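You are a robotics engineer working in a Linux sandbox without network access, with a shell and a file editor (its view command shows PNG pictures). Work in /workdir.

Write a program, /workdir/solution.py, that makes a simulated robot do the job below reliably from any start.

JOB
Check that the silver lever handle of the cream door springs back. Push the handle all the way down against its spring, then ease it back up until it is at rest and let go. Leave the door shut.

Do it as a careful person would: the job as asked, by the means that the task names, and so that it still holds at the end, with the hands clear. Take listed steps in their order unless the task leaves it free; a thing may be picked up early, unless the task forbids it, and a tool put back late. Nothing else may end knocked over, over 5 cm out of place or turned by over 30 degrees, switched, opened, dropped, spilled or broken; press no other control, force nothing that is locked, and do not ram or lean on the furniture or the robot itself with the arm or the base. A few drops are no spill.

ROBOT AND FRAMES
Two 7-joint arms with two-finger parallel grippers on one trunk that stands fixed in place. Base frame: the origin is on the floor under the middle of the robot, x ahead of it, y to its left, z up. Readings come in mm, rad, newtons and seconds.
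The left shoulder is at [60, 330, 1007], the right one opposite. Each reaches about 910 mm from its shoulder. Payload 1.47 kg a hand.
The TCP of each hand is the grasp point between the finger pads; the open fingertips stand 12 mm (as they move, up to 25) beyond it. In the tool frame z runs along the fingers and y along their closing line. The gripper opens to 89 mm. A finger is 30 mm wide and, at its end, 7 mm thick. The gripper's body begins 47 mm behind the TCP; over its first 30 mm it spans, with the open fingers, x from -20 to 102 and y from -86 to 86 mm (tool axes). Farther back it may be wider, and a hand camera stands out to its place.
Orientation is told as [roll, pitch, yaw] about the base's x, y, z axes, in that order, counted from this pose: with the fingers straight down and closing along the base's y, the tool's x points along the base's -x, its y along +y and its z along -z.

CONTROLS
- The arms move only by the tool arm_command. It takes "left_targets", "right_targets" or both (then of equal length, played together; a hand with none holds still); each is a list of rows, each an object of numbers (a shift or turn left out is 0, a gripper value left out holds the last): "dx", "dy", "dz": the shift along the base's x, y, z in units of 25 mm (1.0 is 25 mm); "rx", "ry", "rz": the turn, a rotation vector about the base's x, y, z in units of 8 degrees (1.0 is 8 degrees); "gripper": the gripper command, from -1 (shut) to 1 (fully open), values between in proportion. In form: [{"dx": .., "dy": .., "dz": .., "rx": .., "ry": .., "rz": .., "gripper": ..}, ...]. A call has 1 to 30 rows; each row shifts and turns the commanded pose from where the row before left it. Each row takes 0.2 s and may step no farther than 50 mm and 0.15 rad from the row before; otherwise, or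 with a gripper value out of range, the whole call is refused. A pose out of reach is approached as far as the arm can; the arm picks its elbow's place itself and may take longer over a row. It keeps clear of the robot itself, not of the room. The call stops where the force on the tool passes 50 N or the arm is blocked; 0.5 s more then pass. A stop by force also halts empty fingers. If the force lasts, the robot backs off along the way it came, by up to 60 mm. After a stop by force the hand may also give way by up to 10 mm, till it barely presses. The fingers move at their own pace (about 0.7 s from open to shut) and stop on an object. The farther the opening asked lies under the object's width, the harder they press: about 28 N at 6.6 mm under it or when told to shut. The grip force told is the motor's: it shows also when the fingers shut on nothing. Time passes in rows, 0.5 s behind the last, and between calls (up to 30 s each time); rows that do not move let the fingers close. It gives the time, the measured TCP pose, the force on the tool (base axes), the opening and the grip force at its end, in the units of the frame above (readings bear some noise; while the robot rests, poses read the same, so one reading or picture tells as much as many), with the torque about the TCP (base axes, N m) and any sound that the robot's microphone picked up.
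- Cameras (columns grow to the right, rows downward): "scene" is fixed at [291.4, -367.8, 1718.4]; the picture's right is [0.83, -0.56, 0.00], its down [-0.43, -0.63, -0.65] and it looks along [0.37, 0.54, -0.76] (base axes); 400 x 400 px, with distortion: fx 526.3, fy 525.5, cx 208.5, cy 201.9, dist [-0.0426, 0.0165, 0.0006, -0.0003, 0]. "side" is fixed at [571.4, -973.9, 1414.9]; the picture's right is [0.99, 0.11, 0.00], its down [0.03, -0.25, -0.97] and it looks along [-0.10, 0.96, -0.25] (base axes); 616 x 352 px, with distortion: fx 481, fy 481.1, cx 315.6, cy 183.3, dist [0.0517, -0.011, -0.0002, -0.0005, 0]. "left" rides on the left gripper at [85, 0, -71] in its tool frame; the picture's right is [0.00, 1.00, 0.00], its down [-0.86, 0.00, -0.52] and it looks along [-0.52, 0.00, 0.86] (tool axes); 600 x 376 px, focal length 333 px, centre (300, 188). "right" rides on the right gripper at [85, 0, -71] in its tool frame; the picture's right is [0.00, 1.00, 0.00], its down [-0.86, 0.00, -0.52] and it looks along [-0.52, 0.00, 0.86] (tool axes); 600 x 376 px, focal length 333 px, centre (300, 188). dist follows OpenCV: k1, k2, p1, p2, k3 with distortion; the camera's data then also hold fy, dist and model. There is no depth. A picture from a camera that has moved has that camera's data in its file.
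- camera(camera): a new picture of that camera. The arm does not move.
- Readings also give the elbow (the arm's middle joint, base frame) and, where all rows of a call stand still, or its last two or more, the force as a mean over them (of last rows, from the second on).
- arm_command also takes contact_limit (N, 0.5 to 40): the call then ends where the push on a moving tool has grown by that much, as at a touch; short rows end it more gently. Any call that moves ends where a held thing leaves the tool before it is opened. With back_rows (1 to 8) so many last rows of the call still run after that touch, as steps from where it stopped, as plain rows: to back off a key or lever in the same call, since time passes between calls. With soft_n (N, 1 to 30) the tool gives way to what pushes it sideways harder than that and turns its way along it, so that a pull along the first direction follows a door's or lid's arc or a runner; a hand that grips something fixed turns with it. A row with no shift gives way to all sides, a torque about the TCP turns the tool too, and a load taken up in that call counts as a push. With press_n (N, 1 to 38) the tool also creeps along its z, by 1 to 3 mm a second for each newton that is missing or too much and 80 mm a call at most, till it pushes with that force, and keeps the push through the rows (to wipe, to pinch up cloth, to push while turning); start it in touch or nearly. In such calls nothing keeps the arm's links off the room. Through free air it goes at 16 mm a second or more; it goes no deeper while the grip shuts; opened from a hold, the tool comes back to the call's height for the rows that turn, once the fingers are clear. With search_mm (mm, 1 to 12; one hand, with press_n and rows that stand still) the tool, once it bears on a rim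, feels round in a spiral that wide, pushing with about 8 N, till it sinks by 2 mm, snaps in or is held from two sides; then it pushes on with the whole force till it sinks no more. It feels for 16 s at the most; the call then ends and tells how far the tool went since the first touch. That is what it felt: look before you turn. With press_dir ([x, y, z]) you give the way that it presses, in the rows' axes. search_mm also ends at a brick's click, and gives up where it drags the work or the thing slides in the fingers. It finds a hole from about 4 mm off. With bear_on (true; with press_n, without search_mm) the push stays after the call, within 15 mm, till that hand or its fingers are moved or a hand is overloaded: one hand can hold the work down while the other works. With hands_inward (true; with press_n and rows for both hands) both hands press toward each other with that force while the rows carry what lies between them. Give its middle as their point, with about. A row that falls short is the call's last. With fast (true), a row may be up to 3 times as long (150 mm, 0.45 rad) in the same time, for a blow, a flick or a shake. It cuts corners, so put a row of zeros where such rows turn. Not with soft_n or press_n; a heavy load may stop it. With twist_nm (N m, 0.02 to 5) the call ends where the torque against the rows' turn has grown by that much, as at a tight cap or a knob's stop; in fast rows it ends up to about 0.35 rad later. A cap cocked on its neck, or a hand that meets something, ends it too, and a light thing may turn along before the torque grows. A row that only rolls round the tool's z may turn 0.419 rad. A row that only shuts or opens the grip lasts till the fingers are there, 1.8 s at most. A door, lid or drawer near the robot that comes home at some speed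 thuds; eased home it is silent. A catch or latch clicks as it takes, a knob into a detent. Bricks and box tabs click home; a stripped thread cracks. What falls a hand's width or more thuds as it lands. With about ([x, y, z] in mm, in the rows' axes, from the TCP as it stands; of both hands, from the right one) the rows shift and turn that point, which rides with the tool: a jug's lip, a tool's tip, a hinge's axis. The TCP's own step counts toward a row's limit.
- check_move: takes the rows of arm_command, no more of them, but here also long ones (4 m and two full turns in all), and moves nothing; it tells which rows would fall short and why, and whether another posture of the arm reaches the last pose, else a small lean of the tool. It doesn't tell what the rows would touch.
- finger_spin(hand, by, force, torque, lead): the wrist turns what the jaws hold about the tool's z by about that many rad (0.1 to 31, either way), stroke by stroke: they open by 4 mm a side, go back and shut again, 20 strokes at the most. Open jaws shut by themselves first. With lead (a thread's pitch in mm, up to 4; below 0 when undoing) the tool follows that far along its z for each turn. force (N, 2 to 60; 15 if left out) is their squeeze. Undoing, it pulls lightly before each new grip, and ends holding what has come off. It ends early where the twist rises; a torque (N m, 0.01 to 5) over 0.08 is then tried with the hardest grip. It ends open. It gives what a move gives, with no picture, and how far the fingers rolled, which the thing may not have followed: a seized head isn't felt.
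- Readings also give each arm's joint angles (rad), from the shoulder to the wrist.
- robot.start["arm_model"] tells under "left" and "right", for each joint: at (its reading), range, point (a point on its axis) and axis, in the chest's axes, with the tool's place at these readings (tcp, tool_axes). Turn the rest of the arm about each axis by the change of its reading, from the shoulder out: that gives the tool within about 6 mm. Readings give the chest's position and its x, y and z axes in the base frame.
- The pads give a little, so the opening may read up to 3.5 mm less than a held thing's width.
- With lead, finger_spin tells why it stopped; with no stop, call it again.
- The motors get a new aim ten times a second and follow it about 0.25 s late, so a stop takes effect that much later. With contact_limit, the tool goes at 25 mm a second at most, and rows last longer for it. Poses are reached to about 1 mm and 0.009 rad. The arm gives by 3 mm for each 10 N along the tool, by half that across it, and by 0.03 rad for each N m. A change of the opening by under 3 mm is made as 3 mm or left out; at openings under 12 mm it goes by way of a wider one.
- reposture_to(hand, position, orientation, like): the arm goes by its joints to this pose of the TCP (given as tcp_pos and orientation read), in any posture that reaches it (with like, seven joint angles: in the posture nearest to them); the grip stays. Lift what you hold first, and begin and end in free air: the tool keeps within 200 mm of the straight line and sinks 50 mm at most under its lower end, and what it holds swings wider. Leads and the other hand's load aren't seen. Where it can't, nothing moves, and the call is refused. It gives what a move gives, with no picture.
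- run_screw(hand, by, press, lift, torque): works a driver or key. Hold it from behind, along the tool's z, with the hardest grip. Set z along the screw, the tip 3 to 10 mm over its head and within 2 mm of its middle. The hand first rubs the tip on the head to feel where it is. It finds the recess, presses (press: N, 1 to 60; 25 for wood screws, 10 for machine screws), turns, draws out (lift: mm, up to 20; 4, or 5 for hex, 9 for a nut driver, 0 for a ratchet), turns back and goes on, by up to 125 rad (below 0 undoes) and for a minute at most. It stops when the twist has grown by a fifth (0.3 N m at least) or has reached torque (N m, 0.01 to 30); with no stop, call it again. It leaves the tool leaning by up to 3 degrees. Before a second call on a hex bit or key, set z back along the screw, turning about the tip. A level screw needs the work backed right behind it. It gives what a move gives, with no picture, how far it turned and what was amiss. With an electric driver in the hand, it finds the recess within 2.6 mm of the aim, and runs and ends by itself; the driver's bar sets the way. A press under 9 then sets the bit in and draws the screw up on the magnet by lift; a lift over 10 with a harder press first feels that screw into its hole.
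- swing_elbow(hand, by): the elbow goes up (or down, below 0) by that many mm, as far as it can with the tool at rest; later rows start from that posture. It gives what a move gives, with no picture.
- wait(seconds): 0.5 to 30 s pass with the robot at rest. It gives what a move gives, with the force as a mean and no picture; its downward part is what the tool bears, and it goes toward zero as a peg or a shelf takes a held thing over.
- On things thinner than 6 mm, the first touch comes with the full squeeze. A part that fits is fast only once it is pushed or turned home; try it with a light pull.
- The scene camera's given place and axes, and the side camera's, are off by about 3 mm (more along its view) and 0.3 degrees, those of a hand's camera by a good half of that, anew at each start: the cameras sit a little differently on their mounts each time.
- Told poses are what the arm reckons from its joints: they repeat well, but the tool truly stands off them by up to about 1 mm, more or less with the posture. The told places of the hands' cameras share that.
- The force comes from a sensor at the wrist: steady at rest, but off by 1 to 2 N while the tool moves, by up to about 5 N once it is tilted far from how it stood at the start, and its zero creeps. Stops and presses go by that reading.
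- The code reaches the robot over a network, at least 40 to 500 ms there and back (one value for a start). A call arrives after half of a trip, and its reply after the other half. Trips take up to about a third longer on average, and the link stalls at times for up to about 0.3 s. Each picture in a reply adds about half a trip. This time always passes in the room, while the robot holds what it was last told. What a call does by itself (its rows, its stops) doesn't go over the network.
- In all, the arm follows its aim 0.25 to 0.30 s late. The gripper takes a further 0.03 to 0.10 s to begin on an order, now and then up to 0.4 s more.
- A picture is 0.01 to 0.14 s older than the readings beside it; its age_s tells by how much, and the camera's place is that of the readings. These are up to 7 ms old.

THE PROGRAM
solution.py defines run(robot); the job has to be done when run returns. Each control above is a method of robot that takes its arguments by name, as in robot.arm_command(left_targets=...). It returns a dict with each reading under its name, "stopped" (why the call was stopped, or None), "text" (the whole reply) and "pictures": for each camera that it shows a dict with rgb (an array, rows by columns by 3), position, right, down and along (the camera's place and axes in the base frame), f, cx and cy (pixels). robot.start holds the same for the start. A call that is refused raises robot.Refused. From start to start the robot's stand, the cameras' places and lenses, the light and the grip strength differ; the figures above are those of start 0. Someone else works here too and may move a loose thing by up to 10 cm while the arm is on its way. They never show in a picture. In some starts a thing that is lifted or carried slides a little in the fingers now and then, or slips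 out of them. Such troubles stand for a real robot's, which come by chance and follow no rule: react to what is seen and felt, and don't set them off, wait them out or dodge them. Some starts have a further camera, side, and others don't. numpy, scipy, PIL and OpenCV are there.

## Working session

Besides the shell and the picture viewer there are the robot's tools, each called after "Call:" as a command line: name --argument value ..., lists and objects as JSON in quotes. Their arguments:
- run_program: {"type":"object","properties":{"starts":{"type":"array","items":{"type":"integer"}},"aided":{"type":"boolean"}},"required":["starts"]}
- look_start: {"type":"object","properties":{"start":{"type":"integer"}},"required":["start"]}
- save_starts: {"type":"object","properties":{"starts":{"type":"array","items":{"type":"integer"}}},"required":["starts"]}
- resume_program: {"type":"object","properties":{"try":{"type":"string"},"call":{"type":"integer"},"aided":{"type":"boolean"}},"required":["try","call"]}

Start 0 reads:
t: 0.0
left_tcp_pos: [355.4, 164.5, 1166.2]
left_orientation: [0.0, 0.0, 0.0]
left_wrist_force: [0.0, 0.0, 0.0]
left_ft_torque: [0.0, 0.0, 0.0]
left_opening: 88.8
left_finger_force: 0.1
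left_joint angles: [1.091, -0.459, -0.4, 1.861, -0.176, 1.707, -2.438]
left_elbow: [38.0, 415.9, 1291.0]
right_tcp_pos: [355.9, -163.7, 1218.2]
right_orientation: [0.0, 0.0, 0.0]
right_wrist_force: [0.0, 0.0, 0.0]
right_ft_torque: [0.0, 0.0, 0.0]
right_opening: 88.8
right_finger_force: 0.2
right_joint angles: [1.234, -0.401, -0.487, 1.637, -0.194, 1.859, -2.417]
right_elbow: [59.0, -406.0, 1295.2]
chest position: [-0.2, 0.1, 1006.9]
chest axes: [[1.0, 0.0, 0.0], [0.0, 1.0, 0.0], [0.0, 0.0, 1.0]]
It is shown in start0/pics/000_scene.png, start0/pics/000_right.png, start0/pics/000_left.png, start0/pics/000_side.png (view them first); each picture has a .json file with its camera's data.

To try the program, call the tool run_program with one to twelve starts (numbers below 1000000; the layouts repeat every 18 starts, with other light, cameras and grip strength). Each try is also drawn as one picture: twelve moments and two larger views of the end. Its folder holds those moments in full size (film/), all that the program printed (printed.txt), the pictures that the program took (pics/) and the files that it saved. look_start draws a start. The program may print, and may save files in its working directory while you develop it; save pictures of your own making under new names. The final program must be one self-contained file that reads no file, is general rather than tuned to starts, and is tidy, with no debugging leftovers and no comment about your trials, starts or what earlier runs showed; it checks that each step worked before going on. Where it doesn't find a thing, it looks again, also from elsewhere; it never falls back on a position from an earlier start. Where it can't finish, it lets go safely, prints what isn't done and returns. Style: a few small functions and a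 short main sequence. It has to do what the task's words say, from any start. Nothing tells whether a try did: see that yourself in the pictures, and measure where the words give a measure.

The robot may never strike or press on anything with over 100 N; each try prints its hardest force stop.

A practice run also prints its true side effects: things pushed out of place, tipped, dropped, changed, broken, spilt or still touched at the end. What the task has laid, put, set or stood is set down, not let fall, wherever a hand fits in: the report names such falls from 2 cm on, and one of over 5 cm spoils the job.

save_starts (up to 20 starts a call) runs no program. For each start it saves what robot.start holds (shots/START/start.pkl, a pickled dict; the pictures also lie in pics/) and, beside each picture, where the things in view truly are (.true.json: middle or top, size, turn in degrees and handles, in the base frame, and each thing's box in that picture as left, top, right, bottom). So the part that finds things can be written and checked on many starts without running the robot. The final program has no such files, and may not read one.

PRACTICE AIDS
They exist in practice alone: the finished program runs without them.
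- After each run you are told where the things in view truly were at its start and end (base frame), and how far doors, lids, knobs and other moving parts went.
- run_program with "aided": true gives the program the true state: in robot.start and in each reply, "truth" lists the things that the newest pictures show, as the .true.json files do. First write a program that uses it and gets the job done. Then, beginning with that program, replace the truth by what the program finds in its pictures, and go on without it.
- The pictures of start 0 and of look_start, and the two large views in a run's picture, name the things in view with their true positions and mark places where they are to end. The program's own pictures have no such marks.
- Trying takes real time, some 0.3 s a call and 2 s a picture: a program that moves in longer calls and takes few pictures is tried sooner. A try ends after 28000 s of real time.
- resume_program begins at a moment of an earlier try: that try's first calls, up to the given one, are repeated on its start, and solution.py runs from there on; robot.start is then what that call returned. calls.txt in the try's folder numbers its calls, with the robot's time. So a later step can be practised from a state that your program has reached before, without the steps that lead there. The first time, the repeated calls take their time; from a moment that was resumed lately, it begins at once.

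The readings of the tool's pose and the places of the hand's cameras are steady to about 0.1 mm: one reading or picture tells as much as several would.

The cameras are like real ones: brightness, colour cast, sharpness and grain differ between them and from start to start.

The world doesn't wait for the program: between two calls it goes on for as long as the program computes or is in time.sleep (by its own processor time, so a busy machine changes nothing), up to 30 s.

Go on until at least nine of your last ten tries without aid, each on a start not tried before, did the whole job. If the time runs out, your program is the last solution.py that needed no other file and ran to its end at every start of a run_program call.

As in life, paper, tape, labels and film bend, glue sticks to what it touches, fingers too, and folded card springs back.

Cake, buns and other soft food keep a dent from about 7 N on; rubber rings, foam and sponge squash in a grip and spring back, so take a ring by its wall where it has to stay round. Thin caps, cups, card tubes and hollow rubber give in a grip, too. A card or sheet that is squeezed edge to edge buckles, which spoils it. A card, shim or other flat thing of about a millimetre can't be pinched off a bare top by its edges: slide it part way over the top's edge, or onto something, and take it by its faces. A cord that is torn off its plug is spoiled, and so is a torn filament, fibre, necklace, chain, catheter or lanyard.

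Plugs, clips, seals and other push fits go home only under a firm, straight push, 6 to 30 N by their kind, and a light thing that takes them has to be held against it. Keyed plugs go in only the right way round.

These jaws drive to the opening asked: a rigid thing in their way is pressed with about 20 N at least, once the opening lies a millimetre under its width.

```bash
cd /workdir; ls -laR . | head -60; cat start0/pics/*.json
```

```text
.:
total 16
drwxr-xr-x  4 agent agent 4096 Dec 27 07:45 .
drwxr-xr-x 22 root  root  4096 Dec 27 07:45 ..
drwxr-xr-x  2 agent agent 4096 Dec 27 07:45 pics
drwxr-xr-x  3 agent agent 4096 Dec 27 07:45 start0

./pics:
total 8
drwxr-xr-x 2 agent agent 4096 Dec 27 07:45 .
drwxr-xr-x 4 agent agent 4096 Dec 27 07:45 ..

./start0:
total 12
drwxr-xr-x 3 agent agent 4096 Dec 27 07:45 .
drwxr-xr-x 4 agent agent 4096 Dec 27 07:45 ..
drwxr-xr-x 2 agent agent 4096 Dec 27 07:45 pics

./start0/pics:
total 1092
drwxr-xr-x 2 agent agent   4096 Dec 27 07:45 .
drwxr-xr-x 3 agent agent   4096 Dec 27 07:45 ..
-rw-r--r-- 1 agent agent    193 Jan  1  1970 000_left.json
-rw-r--r-- 1 agent agent 288499 Jan  1  1970 000_left.png
-rw-r--r-- 1 agent agent    195 Jan  1  1970 000_right.json
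-rw-r--r-- 1 agent agent 334990 Jan  1  1970 000_right.png
-rw-r--r-- 1 agent agent    273 Jan  1  1970 000_scene.json
-rw-r--r-- 1 agent agent 170968 Jan  1  1970 000_scene.png
-rw-r--r-- 1 agent agent    275 Jan  1  1970 000_side.json
-rw-r--r-- 1 agent agent 291494 Jan  1  1970 000_side.png
{"position": [270.7, 164.5, 1236.1], "right": [0.0006, 1.0, 0.0017], "down": [0.8562, -0.0014, 0.5166], "along": [0.5166, 0.0011, -0.8562], "f": 332.6, "cx": 300.0, "cy": 188.0, "age_s": 0.079}{"position": [271.7, -163.0, 1287.7], "right": [0.0007, 1.0, 0.0002], "down": [0.8558, -0.0008, 0.5173], "along": [0.5173, -0.0002, -0.8558], "f": 332.6, "cx": 300.0, "cy": 188.0, "age_s": 0.068}{"position": [291.4, -367.8, 1718.4], "right": [0.826, -0.5636, 0.0], "down": [-0.4271, -0.6259, -0.6526], "along": [0.3678, 0.539, -0.7577], "f": 526.3, "cx": 208.5, "cy": 201.9, "fy": 525.5, "dist": [-0.0426, 0.0165, 0.0006, -0.0003, 0], "model": "radial", "age_s": 0.09}{"position": [571.4, -973.9, 1414.9], "right": [0.9942, 0.1078, 0.0], "down": [0.0271, -0.2501, -0.9678], "along": [-0.1043, 0.9622, -0.2516], "f": 481.0, "cx": 315.6, "cy": 183.3, "fy": 481.1, "dist": [0.0517, -0.011, -0.0002, -0.0005, 0], "model": "radial", "age_s": 0.077}
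```

View /workdir/start0/pics/000_scene.png

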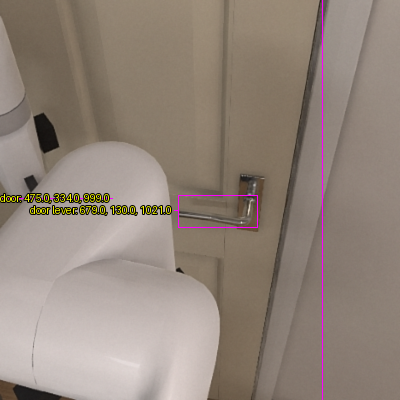

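View /workdir/start0/pics/000_right.png

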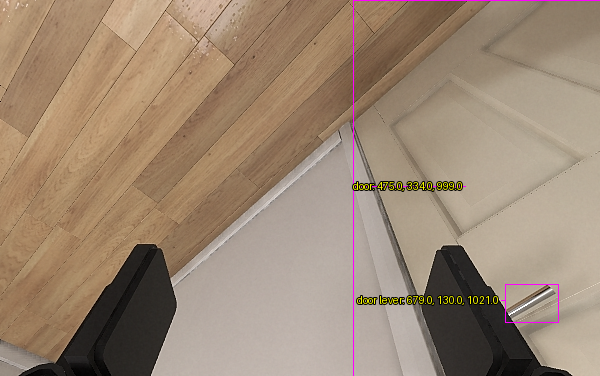

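View /workdir/start0/pics/000_left.png

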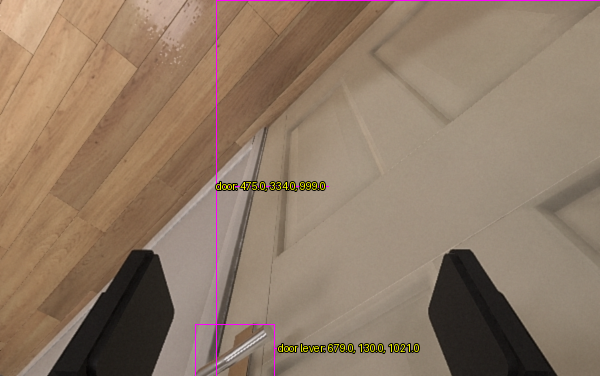

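View /workdir/start0/pics/000_side.png

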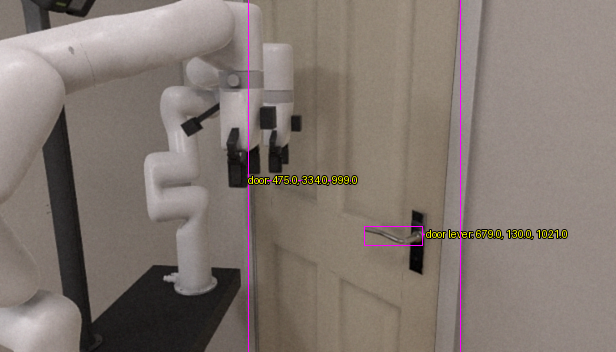

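Call:
save_starts --starts '[0,1,2,3,4,5,6,7,8,9,10,11,12,13,14,15,16,17]'

```text
shots/0: start.pkl, pics/000_scene.true.json, pics/000_right.true.json, pics/000_left.true.json, pics/000_side.true.json
shots/1: start.pkl, pics/000_scene.true.json, pics/000_right.true.json, pics/000_left.true.json, pics/000_side.true.json
shots/2: start.pkl, pics/000_scene.true.json, pics/000_right.true.json, pics/000_left.true.json, pics/000_side.true.json
shots/3: start.pkl, pics/000_scene.true.json, pics/000_right.true.json, pics/000_left.true.json, pics/000_side.true.json
shots/4: start.pkl, pics/000_scene.true.json, pics/000_right.true.json, pics/000_left.true.json, pics/000_side.true.json
shots/5: start.pkl, pics/000_scene.true.json, pics/000_right.true.json, pics/000_left.true.json, pics/000_side.true.json
shots/6: start.pkl, pics/000_scene.true.json, pics/000_right.true.json, pics/000_left.true.json, pics/000_side.true.json
shots/7: start.pkl, pics/000_scene.true.json, pics/000_right.true.json, pics/000_left.true.json, pics/000_side.true.json
shots/8: start.pkl, pics/000_scene.true.json, pics/000_right.true.json, pics/000_left.true.json, pics/000_side.true.json
shots/9: start.pkl, pics/000_scene.true.json, pics/000_right.true.json, pics/000_left.true.json, pics/000_side.true.json
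shots/10: start.pkl, pics/000_scene.true.json, pics/000_right.true.json, pics/000_left.true.json, pics/000_side.true.json
shots/11: start.pkl, pics/000_scene.true.json, pics/000_right.true.json, pics/000_left.true.json, pics/000_side.true.json
shots/12: start.pkl, pics/000_scene.true.json, pics/000_right.true.json, pics/000_left.true.json, pics/000_side.true.json
shots/13: start.pkl, pics/000_scene.true.json, pics/000_right.true.json, pics/000_left.true.json, pics/000_side.true.json
shots/14: start.pkl, pics/000_scene.true.json, pics/000_right.true.json, pics/000_left.true.json, pics/000_side.true.json
shots/15: start.pkl, pics/000_scene.true.json, pics/000_right.true.json, pics/000_left.true.json, pics/000_side.true.json
shots/16: start.pkl, pics/000_scene.true.json, pics/000_right.true.json, pics/000_left.true.json, pics/000_side.true.json
shots/17: start.pkl, pics/000_scene.true.json, pics/000_right.true.json, pics/000_left.true.json, pics/000_side.true.json
```

```bash
cd /workdir; ls shots/0 shots/0/pics; cat shots/0/pics/*true.json; python -c "
import pickle
d=pickle.load(open('shots/0/start.pkl','rb'))
for k,v in d.items():
    if k=='pictures':
        for c,p in v.items(): print(c,{a:(b if a!='rgb' else b.shape) for a,b in p.items()})
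    else: print(k,repr(v))
"; nproc; python -c "import cv2,scipy,numpy,sys;print(cv2.__version__,scipy.__version__,numpy.__version__,sys.version)"; pip list 2>/dev/null
```

```text
shots/0:
pics
start.pkl

shots/0/pics:
000_left.json
000_left.png
000_left.true.json
000_right.json
000_right.png
000_right.true.json
000_scene.json
000_scene.png
000_scene.true.json
000_side.json
000_side.png
000_side.true.json
{"time_s": 0.0, "things": [{"name": "door lever", "centre": [679.0, 130.0, 1021.0], "handles": [[602.0, 96.0, 1022.0]], "moves": "turns", "axis": [-0.71, -0.71, 0.0], "pivot": [693.0, 88.0, 1020.0], "now": -0.0, "shut_open": [0.0, 40.0], "box": [195, 324, 274, 376]}, {"name": "door", "centre": [475.0, 334.0, 999.0], "handles": [[611.0, 85.0, 978.0]], "moves": "turns", "axis": [0.0, 0.0, -1.0], "pivot": [181.0, 594.0, 1000.0], "now": 0.0, "shut_open": [0.0, 100.0], "box": [216, 0, 600, 376]}]}{"time_s": 0.0, "things": [{"name": "door lever", "centre": [679.0, 130.0, 1021.0], "handles": [[602.0, 96.0, 1022.0]], "moves": "turns", "axis": [-0.71, -0.71, 0.0], "pivot": [693.0, 88.0, 1020.0], "now": -0.0, "shut_open": [0.0, 40.0], "box": [505, 284, 558, 322]}, {"name": "door", "centre": [475.0, 334.0, 999.0], "handles": [[611.0, 85.0, 978.0]], "moves": "turns", "axis": [0.0, 0.0, -1.0], "pivot": [181.0, 594.0, 1000.0], "now": 0.0, "shut_open": [0.0, 100.0], "box": [353, 0, 600, 376]}]}{"time_s": 0.0, "things": [{"name": "door lever", "centre": [679.0, 130.0, 1021.0], "handles": [[602.0, 96.0, 1022.0]], "moves": "turns", "axis": [-0.71, -0.71, 0.0], "pivot": [693.0, 88.0, 1020.0], "now": -0.0, "shut_open": [0.0, 40.0], "box": [178, 195, 257, 227]}, {"name": "door", "centre": [475.0, 334.0, 999.0], "handles": [[611.0, 85.0, 978.0]], "moves": "turns", "axis": [0.0, 0.0, -1.0],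 "pivot": [181.0, 594.0, 1000.0], "now": 0.0, "shut_open": [0.0, 100.0], "box": [-2, -8, 322, 405]}]}{"time_s": 0.0, "things": [{"name": "door lever", "centre": [679.0, 130.0, 1021.0], "handles": [[602.0, 96.0, 1022.0]], "moves": "turns", "axis": [-0.71, -0.71, 0.0], "pivot": [693.0, 88.0, 1020.0], "now": -0.0, "shut_open": [0.0, 40.0], "box": [364, 226, 422, 245]}, {"name": "door", "centre": [475.0, 334.0, 999.0], "handles": [[611.0, 85.0, 978.0]], "moves": "turns", "axis": [0.0, 0.0, -1.0], "pivot": [181.0, 594.0, 1000.0], "now": 0.0, "shut_open": [0.0, 100.0], "box": [248, -1, 460, 367]}]}stopped None
text 't: 0.0\nleft_tcp_pos: [355.4, 164.5, 1166.2]\nleft_orientation: [0.0, 0.0, 0.0]\nleft_wrist_force: [0.0, 0.0, 0.0]\nleft_ft_torque: [0.0, 0.0, 0.0]\nleft_opening: 88.8\nleft_finger_force: 0.1\nleft_joint angles: [1.091, -0.459, -0.4, 1.861, -0.176, 1.707, -2.438]\nleft_elbow: [38.0, 415.9, 1291.0]\nright_tcp_pos: [355.9, -163.7, 1218.2]\nright_orientation: [0.0, 0.0, 0.0]\nright_wrist_force: [0.0, 0.0, 0.0]\nright_ft_torque: [0.0, 0.0, 0.0]\nright_opening: 88.8\nright_finger_force: 0.2\nright_joint angles: [1.234, -0.401, -0.487, 1.637, -0.194, 1.859, -2.417]\nright_elbow: [59.0, -406.0, 1295.2]\nchest position: [-0.2, 0.1, 1006.9]\nchest axes: [[1.0, 0.0, 0.0], [0.0, 1.0, 0.0], [0.0, 0.0, 1.0]]'
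t 0.0
left_tcp_pos [355.4, 164.5, 1166.2]
left_orientation [0.0, 0.0, 0.0]
left_wrist_force [0.0, 0.0, 0.0]
left_ft_torque [0.0, 0.0, 0.0]
left_opening 88.8
left_finger_force 0.1
left_joint angles [1.091, -0.459, -0.4, 1.861, -0.176, 1.707, -2.438]
left_elbow [38.0, 415.9, 1291.0]
right_tcp_pos [355.9, -163.7, 1218.2]
right_orientation [0.0, 0.0, 0.0]
right_wrist_force [0.0, 0.0, 0.0]
right_ft_torque [0.0, 0.0, 0.0]
right_opening 88.8
right_finger_force 0.2
right_joint angles [1.234, -0.401, -0.487, 1.637, -0.194, 1.859, -2.417]
right_elbow [59.0, -406.0, 1295.2]
chest position [-0.2, 0.1, 1006.9]
chest axes [[1.0, 0.0, 0.0], [0.0, 1.0, 0.0], [0.0, 0.0, 1.0]]
scene {'position': array([ 291.4, -367.8, 1718.4]), 'right': array([ 0.826 , -0.5636,  0.    ]), 'down': array([-0.4271, -0.6259, -0.6526]), 'along': array([ 0.3678,  0.539 , -0.7577]), 'f': 526.3, 'cx': 208.5, 'cy': 201.9, 'fy': 525.5, 'dist': array([-0.0426,  0.0165,  0.0006, -0.0003,  0.    ]), 'model': 'radial', 'age_s': 0.09, 'rgb': (400, 400, 3)}
right {'position': array([ 271.7, -163. , 1287.7]), 'right': array([7.e-04, 1.e+00, 2.e-04]), 'down': array([ 8.558e-01, -8.000e-04,  5.173e-01]), 'along': array([ 5.173e-01, -2.000e-04, -8.558e-01]), 'f': 332.6, 'cx': 300.0, 'cy': 188.0, 'age_s': 0.068, 'rgb': (376, 600, 3)}
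left {'position': array([ 270.7,  164.5, 1236.1]), 'right': array([6.0e-04, 1.0e+00, 1.7e-03]), 'down': array([ 0.8562, -0.0014,  0.5166]), 'along': array([ 0.5166,  0.0011, -0.8562]), 'f': 332.6, 'cx': 300.0, 'cy': 188.0, 'age_s': 0.079, 'rgb': (376, 600, 3)}
side {'position': array([ 571.4, -973.9, 1414.9]), 'right': array([0.9942, 0.1078, 0.    ]), 'down': array([ 0.0271, -0.2501, -0.9678]), 'along': array([-0.1043,  0.9622, -0.2516]), 'f': 481.0, 'cx': 315.6, 'cy': 183.3, 'fy': 481.1, 'dist': array([ 0.0517, -0.011 , -0.0002, -0.0005,  0.    ]), 'model': 'radial', 'age_s': 0.077, 'rgb': (352, 616, 3)}
arm_model {'left': {'at': [1.09013, -0.45955, -0.39985, 1.86104, -0.17541, 1.70693, -2.43753], 'range': [[-3.05433, 3.05433], [-2.02458, 2.05949], [-3.05433, 3.05433], [-0.05236, 3.15905], [-3.05433, 3.05433], [-1.65806, 3.10669], [-3.05433, 3.05433]], 'point': [[60.0, 330.0, 0.0], [60.0, 330.0, 0.0], [-0.1, 445.2, 262.6], [38.1, 416.3, 284.0], [297.6, 213.5, 405.9], [297.6, 213.5, 405.9], [355.5, 164.4, 308.9]], 'axis': [[0.0, 0.0, -1.0], [0.8867, 0.4624, 0.0], [0.2051, -0.3933, -0.8962], [0.6554, 0.7352, -0.1727], [-0.7552, 0.6415, -0.1351], [0.6474, 0.7622, 0.0003], [0.0004, -0.0007, 1.0]], 'slides': [False, False, False, False, False, False, False], 'tcp': [355.4, 164.5, 159.1], 'tool_axes': [[-1.0, 0.0001, 0.0004], [0.0001, 1.0, 0.0007], [-0.0004, 0.0007, -1.0]]}, 'right': {'at': [1.2336, -0.40195, -0.48747, 1.63694, -0.19303, 1.85895, -2.41693], 'range': [[-3.05433, 3.05433], [-2.02458, 2.05949], [-3.05433, 3.05433], [-0.05236, 3.15905], [-3.05433, 3.05433], [-1.65806, 3.10669], [-3.05433, 3.05433]], 'point': [[60.0, -330.0, 0.0], [60.0, -330.0, 0.0], [22.1, -438.2, 269.7], [59.4, -406.0, 287.8], [299.0, -213.8, 458.0], [299.0, -213.8, 458.0], [355.9, -163.5, 361.0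]], 'axis': [[0.0, 0.0, 1.0], [-0.9437, 0.3308, 0.0], [-0.1294, -0.3691, 0.9203], [-0.6912, 0.6991, 0.1832], [0.718, 0.6355, 0.284], [-0.6626, 0.749, -0.0008], [0.0004, -0.0007, -1.0]], 'slides': [False, False, False, False, False, False, False], 'tcp': [356.0, -163.6, 211.2], 'tool_axes': [[-1.0, 0.0005, -0.0004], [0.0005, 1.0, -0.0007], [0.0004, -0.0007, -1.0]]}}
2
4.12.0 1.16.1 2.3.5 3.13.15 (main, Aug  5 2026, 12:25:43) [GCC 15.3.0]
```

```bash
cd /workdir; cat > summ.py <<'E'
import pickle,json,glob,sys
import numpy as np
from PIL import Image, ImageDraw
S=[int(a) for a in sys.argv[1:]] or range(18)
for s in S:
    d=pickle.load(open(f'shots/{s}/start.pkl','rb'))
    T={}
    vis={}
    for f in glob.glob(f'shots/{s}/pics/*true.json'):
        for t in json.load(open(f))['things']:
            T[t['name']]=t; vis.setdefault(t['name'],[]).append(f.split('_')[-1].split('.')[0])
    print(s,list(d['pictures']),d['left_tcp_pos'],d['right_tcp_pos'],d['left_orientation'],d['chest position'])
    for n,t in T.items(): print('   ',n,{k:v for k,v in t.items() if k not in('name','box','moves')},vis[n])
    for c in ('scene','side'):
        if c in d['pictures']:
            p=d['pictures'][c]; print('      ',c,p['position'],p['along'],p['f'],p['rgb'].shape)
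E
python summ.py
cat > mont.py <<'E'
import pickle,sys
from PIL import Image, ImageDraw
cam=sys.argv[1]; out=sys.argv[2]; S=[int(a) for a in sys.argv[4:]]; nc=int(sys.argv[3])
ims=[]
for s in S:
    d=pickle.load(open(f'shots/{s}/start.pkl','rb'))
    if cam in d['pictures']:
        im=Image.fromarray(d['pictures'][cam]['rgb']); ImageDraw.Draw(im).text((4,4),str(s),fill=(255,0,0)); ims.append(im)
w=max(i.width for i in ims);h=max(i.height for i in ims)
M=Image.new('RGB',(w*nc,h*((len(ims)+nc-1)//nc)))
for k,i in enumerate(ims): M.paste(i,(k%nc*w,k//nc*h))
M.save(out)
E
python mont.py scene m_scene.png 5 $(seq 0 17); python mont.py side m_side.png 3 $(seq 0 17); python mont.py left m_left.png 3 $(seq 0 17);python mont.py right m_right.png 3 $(seq 0 17)
```

```text
0 ['scene', 'right', 'left', 'side'] [355.4, 164.5, 1166.2] [355.9, -163.7, 1218.2] [0.0, 0.0, 0.0] [-0.2, 0.1, 1006.9]
    door lever {'centre': [679.0, 130.0, 1021.0], 'handles': [[602.0, 96.0, 1022.0]], 'axis': [-0.71, -0.71, 0.0], 'pivot': [693.0, 88.0, 1020.0], 'now': -0.0, 'shut_open': [0.0, 40.0]} ['side', 'scene', 'right', 'left']
    door {'centre': [475.0, 334.0, 999.0], 'handles': [[611.0, 85.0, 978.0]], 'axis': [0.0, 0.0, -1.0], 'pivot': [181.0, 594.0, 1000.0], 'now': 0.0, 'shut_open': [0.0, 100.0]} ['side', 'scene', 'right', 'left']
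       scene [ 291.4 -367.8 1718.4] [ 0.3678  0.539  -0.7577] 526.3 (400, 400, 3)
       side [ 571.4 -973.9 1414.9] [-0.1043  0.9622 -0.2516] 481.0 (352, 616, 3)
1 ['scene', 'right', 'left', 'side'] [356.7, 162.2, 1219.1] [354.7, -166.3, 1187.2] [0.0, 0.002, 0.003] [0.0, 0.4, 1006.9]
    door lever {'centre': [750.0, 59.0, 1021.0], 'handles': [[673.0, 25.0, 1022.0]], 'axis': [-0.71, -0.71, 0.0], 'pivot': [764.0, 17.0, 1020.0], 'now': -0.0, 'shut_open': [0.0, 40.0]} ['side', 'scene', 'right', 'left']
    door {'centre': [546.0, 263.0, 999.0], 'handles': [[682.0, 14.0, 978.0]], 'axis': [0.0, 0.0, -1.0], 'pivot': [252.0, 523.0, 1000.0], 'now': 0.0, 'shut_open': [0.0, 100.0]} ['side', 'scene', 'right', 'left']
       scene [ 489.2 -565.  1618. ] [ 0.0725  0.7614 -0.6442] 526.3 (400, 400, 3)
       side [-154.2 -862.4 1356.5] [ 0.6784  0.7125 -0.1795] 481.0 (352, 616, 3)
2 ['scene', 'right', 'left', 'side'] [362.1, 148.0, 1156.2] [347.1, -181.1, 1224.7] [0.002, -0.002, 0.0] [-0.2, 0.1, 1006.8]
    door lever {'centre': [715.0, 94.0, 1021.0], 'handles': [[638.0, 61.0, 1022.0]], 'axis': [-0.71, -0.71, 0.0], 'pivot': [728.0, 52.0, 1020.0], 'now': -0.0, 'shut_open': [0.0, 40.0]} ['side', 'scene', 'right', 'left']
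    door {'centre': [511.0, 298.0, 999.0], 'handles': [[646.0, 49.0, 978.0]], 'axis': [0.0, 0.0, -1.0], 'pivot': [216.0, 559.0, 1000.0], 'now': 0.0, 'shut_open': [0.0, 100.0]} ['side', 'scene', 'right', 'left']
       scene [ 277.3 -413.8 1716.7] [ 0.418   0.5366 -0.733 ] 526.3 (400, 400, 3)
       side [ 756.8 -923.8 1582.9] [-0.2521  0.8747 -0.414 ] 481.0 (352, 616, 3)
3 ['scene', 'right', 'left', 'side'] [364.5, 143.1, 1180.5] [379.3, -96.4, 1210.7] [0.0, 0.0, 0.0] [0.1, 0.0, 1006.9]
    door lever {'centre': [679.0, 130.0, 1021.0], 'handles': [[602.0, 96.0, 1022.0]], 'axis': [-0.71, -0.71, 0.0], 'pivot': [693.0, 88.0, 1020.0], 'now': -0.0, 'shut_open': [0.0, 40.0]} ['side', 'scene', 'right', 'left']
    door {'centre': [475.0, 334.0, 999.0], 'handles': [[611.0, 85.0, 978.0]], 'axis': [0.0, 0.0, -1.0], 'pivot': [181.0, 594.0, 1000.0], 'now': 0.0, 'shut_open': [0.0, 100.0]} ['side', 'scene', 'right', 'left']
       scene [ 293.5 -521.3 1500.6] [ 0.2056  0.8442 -0.495 ] 526.3 (400, 400, 3)
       side [ 786.1 -921.6 1317.8] [-0.3062  0.9375 -0.1653] 481.0 (352, 616, 3)
4 ['scene', 'right', 'left', 'side'] [365.4, 139.7, 1239.6] [350.0, -175.3, 1154.1] [0.0, 0.0, 0.0] [0.1, -0.2, 1006.9]
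    door lever {'centre': [750.0, 59.0, 1021.0], 'handles': [[673.0, 25.0, 1022.0]], 'axis': [-0.71, -0.71, 0.0], 'pivot': [764.0, 17.0, 1020.0], 'now': -0.0, 'shut_open': [0.0, 40.0]} ['side', 'scene', 'right', 'left']
    door {'centre': [546.0, 263.0, 999.0], 'handles': [[682.0, 14.0, 978.0]], 'axis': [0.0, 0.0, -1.0], 'pivot': [252.0, 523.0, 1000.0], 'now': 0.0, 'shut_open': [0.0, 100.0]} ['side', 'scene', 'right', 'left']
       scene [ 524.7 -575.3 1613. ] [-0.0152  0.7665 -0.642 ] 526.3 (400, 400, 3)
       side [  -88.5 -1249.8  1733.7] [ 0.4067  0.8294 -0.3829] 481.0 (352, 616, 3)
5 ['scene', 'right', 'left', 'side'] [360.1, 154.9, 1215.6] [351.4, -173.8, 1206.7] [0.0, 0.0, 0.0] [0.1, -0.0, 1007.0]
    door lever {'centre': [715.0, 94.0, 1021.0], 'handles': [[638.0, 61.0, 1022.0]], 'axis': [-0.71, -0.71, 0.0], 'pivot': [728.0, 52.0, 1020.0], 'now': -0.0, 'shut_open': [0.0, 40.0]} ['side', 'scene', 'right', 'left']
    door {'centre': [511.0, 298.0, 999.0], 'handles': [[646.0, 49.0, 978.0]], 'axis': [0.0, 0.0, -1.0], 'pivot': [216.0, 559.0, 1000.0], 'now': 0.0, 'shut_open': [0.0, 100.0]} ['side', 'scene', 'right', 'left']
       scene [ 279.6 -443.5 1686. ] [ 0.4198  0.5793 -0.6986] 526.3 (400, 400, 3)
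       side [  243.7 -1020.6  1320.1] [ 0.2234  0.9621 -0.1562] 481.0 (352, 616, 3)
6 ['scene', 'right', 'left', 'side'] [361.2, 152.2, 1215.8] [375.7, -110.7, 1175.2] [0.0, 0.0, 0.0] [-0.0, 0.1, 1007.0]
    door lever {'centre': [679.0, 130.0, 1021.0], 'handles': [[602.0, 96.0, 1022.0]], 'axis': [-0.71, -0.71, 0.0], 'pivot': [693.0, 88.0, 1020.0], 'now': -0.0, 'shut_open': [0.0, 40.0]} ['side', 'scene', 'right', 'left']
    door {'centre': [475.0, 334.0, 999.0], 'handles': [[611.0, 85.0, 978.0]], 'axis': [0.0, 0.0, -1.0], 'pivot': [181.0, 594.0, 1000.0], 'now': 0.0, 'shut_open': [0.0, 100.0]} ['side', 'scene', 'right', 'left']
       scene [ 287.5 -591.5 1956.5] [ 0.1527  0.6267 -0.7642] 526.3 (400, 400, 3)
       side [ 509.  -603.  1357.6] [-0.0858  0.9485 -0.3048] 481.0 (352, 616, 3)
7 ['scene', 'right', 'left', 'side'] [369.2, 129.8, 1177.0] [358.1, -157.9, 1243.2] [0.0, 0.002, 0.0] [-0.1, -0.0, 1007.0]
    door lever {'centre': [750.0, 59.0, 1021.0], 'handles': [[673.0, 25.0, 1022.0]], 'axis': [-0.71, -0.71, 0.0], 'pivot': [764.0, 17.0, 1020.0], 'now': -0.0, 'shut_open': [0.0, 40.0]} ['side', 'scene', 'right', 'left']
    door {'centre': [546.0, 263.0, 999.0], 'handles': [[682.0, 14.0, 978.0]], 'axis': [0.0, 0.0, -1.0], 'pivot': [252.0, 523.0, 1000.0], 'now': 0.0, 'shut_open': [0.0, 100.0]} ['side', 'scene', 'right', 'left']
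       scene [ 342.2 -455.7 1703.2] [ 0.3909  0.5578 -0.7321] 526.3 (400, 400, 3)
       side [ 812.3 -615.3 1361.2] [-0.4182  0.851  -0.3176] 481.0 (352, 616, 3)
8 ['scene', 'right', 'left', 'side'] [370.7, 126.8, 1207.6] [370.0, -128.9, 1240.5] [-0.005, -0.004, 0.0] [0.1, 0.1, 1007.1]
    door lever {'centre': [715.0, 94.0, 1021.0], 'handles': [[638.0, 61.0, 1022.0]], 'axis': [-0.71, -0.71, 0.0], 'pivot': [728.0, 52.0, 1020.0], 'now': -0.0, 'shut_open': [0.0, 40.0]} ['side', 'scene', 'right', 'left']
    door {'centre': [511.0, 298.0, 999.0], 'handles': [[646.0, 49.0, 978.0]], 'axis': [0.0, 0.0, -1.0], 'pivot': [216.0, 559.0, 1000.0], 'now': 0.0, 'shut_open': [0.0, 100.0]} ['side', 'scene', 'right', 'left']
       scene [ 221.2 -529.6 1496.7] [ 0.3547  0.8055 -0.4748] 526.3 (400, 400, 3)
       side [   -7.7 -1244.9  1657.9] [ 0.3412  0.8744 -0.3451] 481.0 (352, 616, 3)
9 ['scene', 'right', 'left', 'side'] [355.9, 163.4, 1245.4] [364.0, -143.7, 1207.9] [-0.004, 0.0, -0.002] [-0.0, 0.0, 1007.3]
    door lever {'centre': [679.0, 130.0, 1021.0], 'handles': [[602.0, 96.0, 1022.0]], 'axis': [-0.71, -0.71, 0.0], 'pivot': [693.0, 88.0, 1020.0], 'now': -0.0, 'shut_open': [0.0, 40.0]} ['side', 'scene', 'right', 'left']
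    door {'centre': [475.0, 334.0, 999.0], 'handles': [[611.0, 85.0, 978.0]], 'axis': [0.0, 0.0, -1.0], 'pivot': [181.0, 594.0, 1000.0], 'now': 0.0, 'shut_open': [0.0, 100.0]} ['side', 'scene', 'right', 'left']
       scene [ 114.5 -664.3 1856.3] [ 0.3175  0.6905 -0.6499] 526.3 (400, 400, 3)
       side [ 628.8 -563.7 1439.5] [-0.2309  0.8801 -0.415 ] 481.0 (352, 616, 3)
10 ['scene', 'right', 'left', 'side'] [361.9, 148.9, 1225.9] [332.7, -206.1, 1248.1] [0.002, 0.0, -0.002] [-0.1, 0.0, 1006.9]
    door lever {'centre': [750.0, 59.0, 1021.0], 'handles': [[673.0, 25.0, 1022.0]], 'axis': [-0.71, -0.71, 0.0], 'pivot': [764.0, 17.0, 1020.0], 'now': -0.0, 'shut_open': [0.0, 40.0]} ['side', 'scene', 'right', 'left']
    door {'centre': [546.0, 263.0, 999.0], 'handles': [[682.0, 14.0, 978.0]], 'axis': [0.0, 0.0, -1.0], 'pivot': [252.0, 523.0, 1000.0], 'now': 0.0, 'shut_open': [0.0, 100.0]} ['side', 'scene', 'right', 'left']
       scene [ 577.1 -579.7 1630.6] [-0.1258  0.741  -0.6597] 480.6 (400, 400, 3)
       side [   90.5 -1344.2  1735.5] [ 0.3631  0.85   -0.3817] 481.0 (352, 616, 3)
11 ['scene', 'right', 'left', 'side'] [363.5, 144.4, 1226.3] [347.3, -182.6, 1254.3] [0.003, 0.002, 0.0] [-0.0, -0.1, 1007.1]
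    door lever {'centre': [715.0, 94.0, 1021.0], 'handles': [[638.0, 61.0, 1022.0]], 'axis': [-0.71, -0.71, 0.0], 'pivot': [728.0, 52.0, 1020.0], 'now': -0.0, 'shut_open': [0.0, 40.0]} ['side', 'scene', 'right', 'left']
    door {'centre': [511.0, 298.0, 999.0], 'handles': [[646.0, 49.0, 978.0]], 'axis': [0.0, 0.0, -1.0], 'pivot': [216.0, 559.0, 1000.0], 'now': 0.0, 'shut_open': [0.0, 100.0]} ['side', 'scene', 'right', 'left']
       scene [ 296.  -564.2 1564.7] [ 0.2376  0.8033 -0.5461] 526.3 (400, 400, 3)
       side [    2.6 -1282.7  1697.2] [ 0.3248  0.874  -0.3615] 481.0 (352, 616, 3)
12 ['scene', 'right', 'left', 'side'] [364.7, 140.9, 1247.6] [338.7, -196.6, 1199.5] [0.0, -0.002, -0.002] [0.0, 0.1, 1006.8]
    door lever {'centre': [750.0, 59.0, 1021.0], 'handles': [[673.0, 25.0, 1022.0]], 'axis': [-0.71, -0.71, 0.0], 'pivot': [764.0, 17.0, 1020.0], 'now': -0.0, 'shut_open': [0.0, 40.0]} ['side', 'scene', 'right', 'left']
    door {'centre': [546.0, 263.0, 999.0], 'handles': [[682.0, 14.0, 978.0]], 'axis': [0.0, 0.0, -1.0], 'pivot': [252.0, 523.0, 1000.0], 'now': 0.0, 'shut_open': [0.0, 100.0]} ['side', 'scene', 'right', 'left']
       scene [ 456.5 -727.7 1982.1] [ 0.0707  0.6708 -0.7382] 526.3 (400, 400, 3)
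       side [ 749.7 -681.7 1309.6] [-0.3454  0.9096 -0.231 ] 481.0 (352, 616, 3)
13 ['scene', 'right', 'left', 'side'] [352.7, 170.0, 1181.3] [365.5, -141.5, 1172.4] [0.0, 0.0, -0.001] [-0.1, 0.3, 1007.1]
    door lever {'centre': [715.0, 94.0, 1021.0], 'handles': [[638.0, 61.0, 1022.0]], 'axis': [-0.71, -0.71, 0.0], 'pivot': [728.0, 52.0, 1020.0], 'now': -0.0, 'shut_open': [0.0, 40.0]} ['side', 'scene', 'right', 'left']
    door {'centre': [511.0, 298.0, 999.0], 'handles': [[646.0, 49.0, 978.0]], 'axis': [0.0, 0.0, -1.0], 'pivot': [216.0, 559.0, 1000.0], 'now': 0.0, 'shut_open': [0.0, 100.0]} ['side', 'scene', 'right', 'left']
       scene [ 444.5 -802.3 1811.9] [ 0.0719  0.7761 -0.6264] 526.3 (400, 400, 3)
       side [  152.1 -1333.4  1575.1] [ 0.2313  0.9288 -0.2894] 481.0 (352, 616, 3)
14 ['scene', 'right', 'left', 'side'] [365.5, 140.8, 1232.9] [333.2, -205.4, 1216.9] [-0.002, 0.0, 0.0] [-0.1, 0.0, 1007.0]
    door lever {'centre': [750.0, 59.0, 1021.0], 'handles': [[673.0, 25.0, 1022.0]], 'axis': [-0.71, -0.71, 0.0], 'pivot': [764.0, 17.0, 1020.0], 'now': -0.0, 'shut_open': [0.0, 40.0]} ['side', 'scene', 'right', 'left']
    door {'centre': [546.0, 263.0, 999.0], 'handles': [[682.0, 14.0, 978.0]], 'axis': [0.0, 0.0, -1.0], 'pivot': [252.0, 523.0, 1000.0], 'now': 0.0, 'shut_open': [0.0, 100.0]} ['side', 'scene', 'right', 'left']
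       scene [ 535.9 -658.1 1526. ] [-0.0592  0.8577 -0.5107] 499.9 (400, 400, 3)
       side [ -71.  -888.6 1552.7] [ 0.5995  0.7231 -0.3432] 481.0 (352, 616, 3)
15 ['scene', 'right', 'left', 'side'] [366.9, 136.1, 1251.2] [352.6, -171.2, 1261.6] [0.0, 0.003, 0.0] [-0.0, 0.0, 1006.9]
    door lever {'centre': [715.0, 94.0, 1021.0], 'handles': [[638.0, 61.0, 1022.0]], 'axis': [-0.71, -0.71, 0.0], 'pivot': [728.0, 52.0, 1020.0], 'now': -0.0, 'shut_open': [0.0, 40.0]} ['side', 'scene', 'right', 'left']
    door {'centre': [511.0, 298.0, 999.0], 'handles': [[646.0, 49.0, 978.0]], 'axis': [0.0, 0.0, -1.0], 'pivot': [216.0, 559.0, 1000.0], 'now': 0.0, 'shut_open': [0.0, 100.0]} ['side', 'scene', 'right', 'left']
       scene [ 303.7 -590.7 1509.5] [ 0.2296  0.8465 -0.4802] 526.3 (400, 400, 3)
       side [  239.9 -1388.8  1527.2] [ 0.1701  0.9521 -0.2542] 481.0 (352, 616, 3)
16 ['scene', 'right', 'left', 'side'] [371.9, 124.8, 1246.2] [346.8, -180.8, 1207.5] [0.001, -0.002, 0.002] [0.2, 0.1, 1006.9]
    door lever {'centre': [715.0, 94.0, 1021.0], 'handles': [[638.0, 61.0, 1022.0]], 'axis': [-0.71, -0.71, 0.0], 'pivot': [728.0, 52.0, 1020.0], 'now': -0.0, 'shut_open': [0.0, 40.0]} ['side', 'scene', 'right', 'left']
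    door {'centre': [511.0, 298.0, 999.0], 'handles': [[646.0, 49.0, 978.0]], 'axis': [0.0, 0.0, -1.0], 'pivot': [216.0, 559.0, 1000.0], 'now': 0.0, 'shut_open': [0.0, 100.0]} ['side', 'scene', 'right', 'left']
       scene [ 443.3 -546.2 1616.1] [ 0.0847  0.7716 -0.6304] 526.3 (400, 400, 3)
       side [ -198.  -1780.9  1659.1] [ 0.3542  0.9004 -0.2527] 481.0 (352, 616, 3)
17 ['scene', 'right', 'left', 'side'] [372.8, 119.6, 1225.3] [347.4, -180.5, 1211.1] [0.0, 0.0, 0.0] [0.0, -0.1, 1006.8]
    door lever {'centre': [715.0, 94.0, 1021.0], 'handles': [[638.0, 61.0, 1022.0]], 'axis': [-0.71, -0.71, 0.0], 'pivot': [728.0, 52.0, 1020.0], 'now': -0.0, 'shut_open': [0.0, 40.0]} ['side', 'scene', 'right', 'left']
    door {'centre': [511.0, 298.0, 999.0], 'handles': [[646.0, 49.0, 978.0]], 'axis': [0.0, 0.0, -1.0], 'pivot': [216.0, 559.0, 1000.0], 'now': 0.0, 'shut_open': [0.0, 100.0]} ['side', 'scene', 'right', 'left']
       scene [ -431.7 -1330.3  2296.5] [ 0.4591  0.6842 -0.5667] 526.3 (400, 400, 3)
       side [ 579.5 -697.6 1251.3] [-0.129   0.9814 -0.142 ] 481.0 (352, 616, 3)
```

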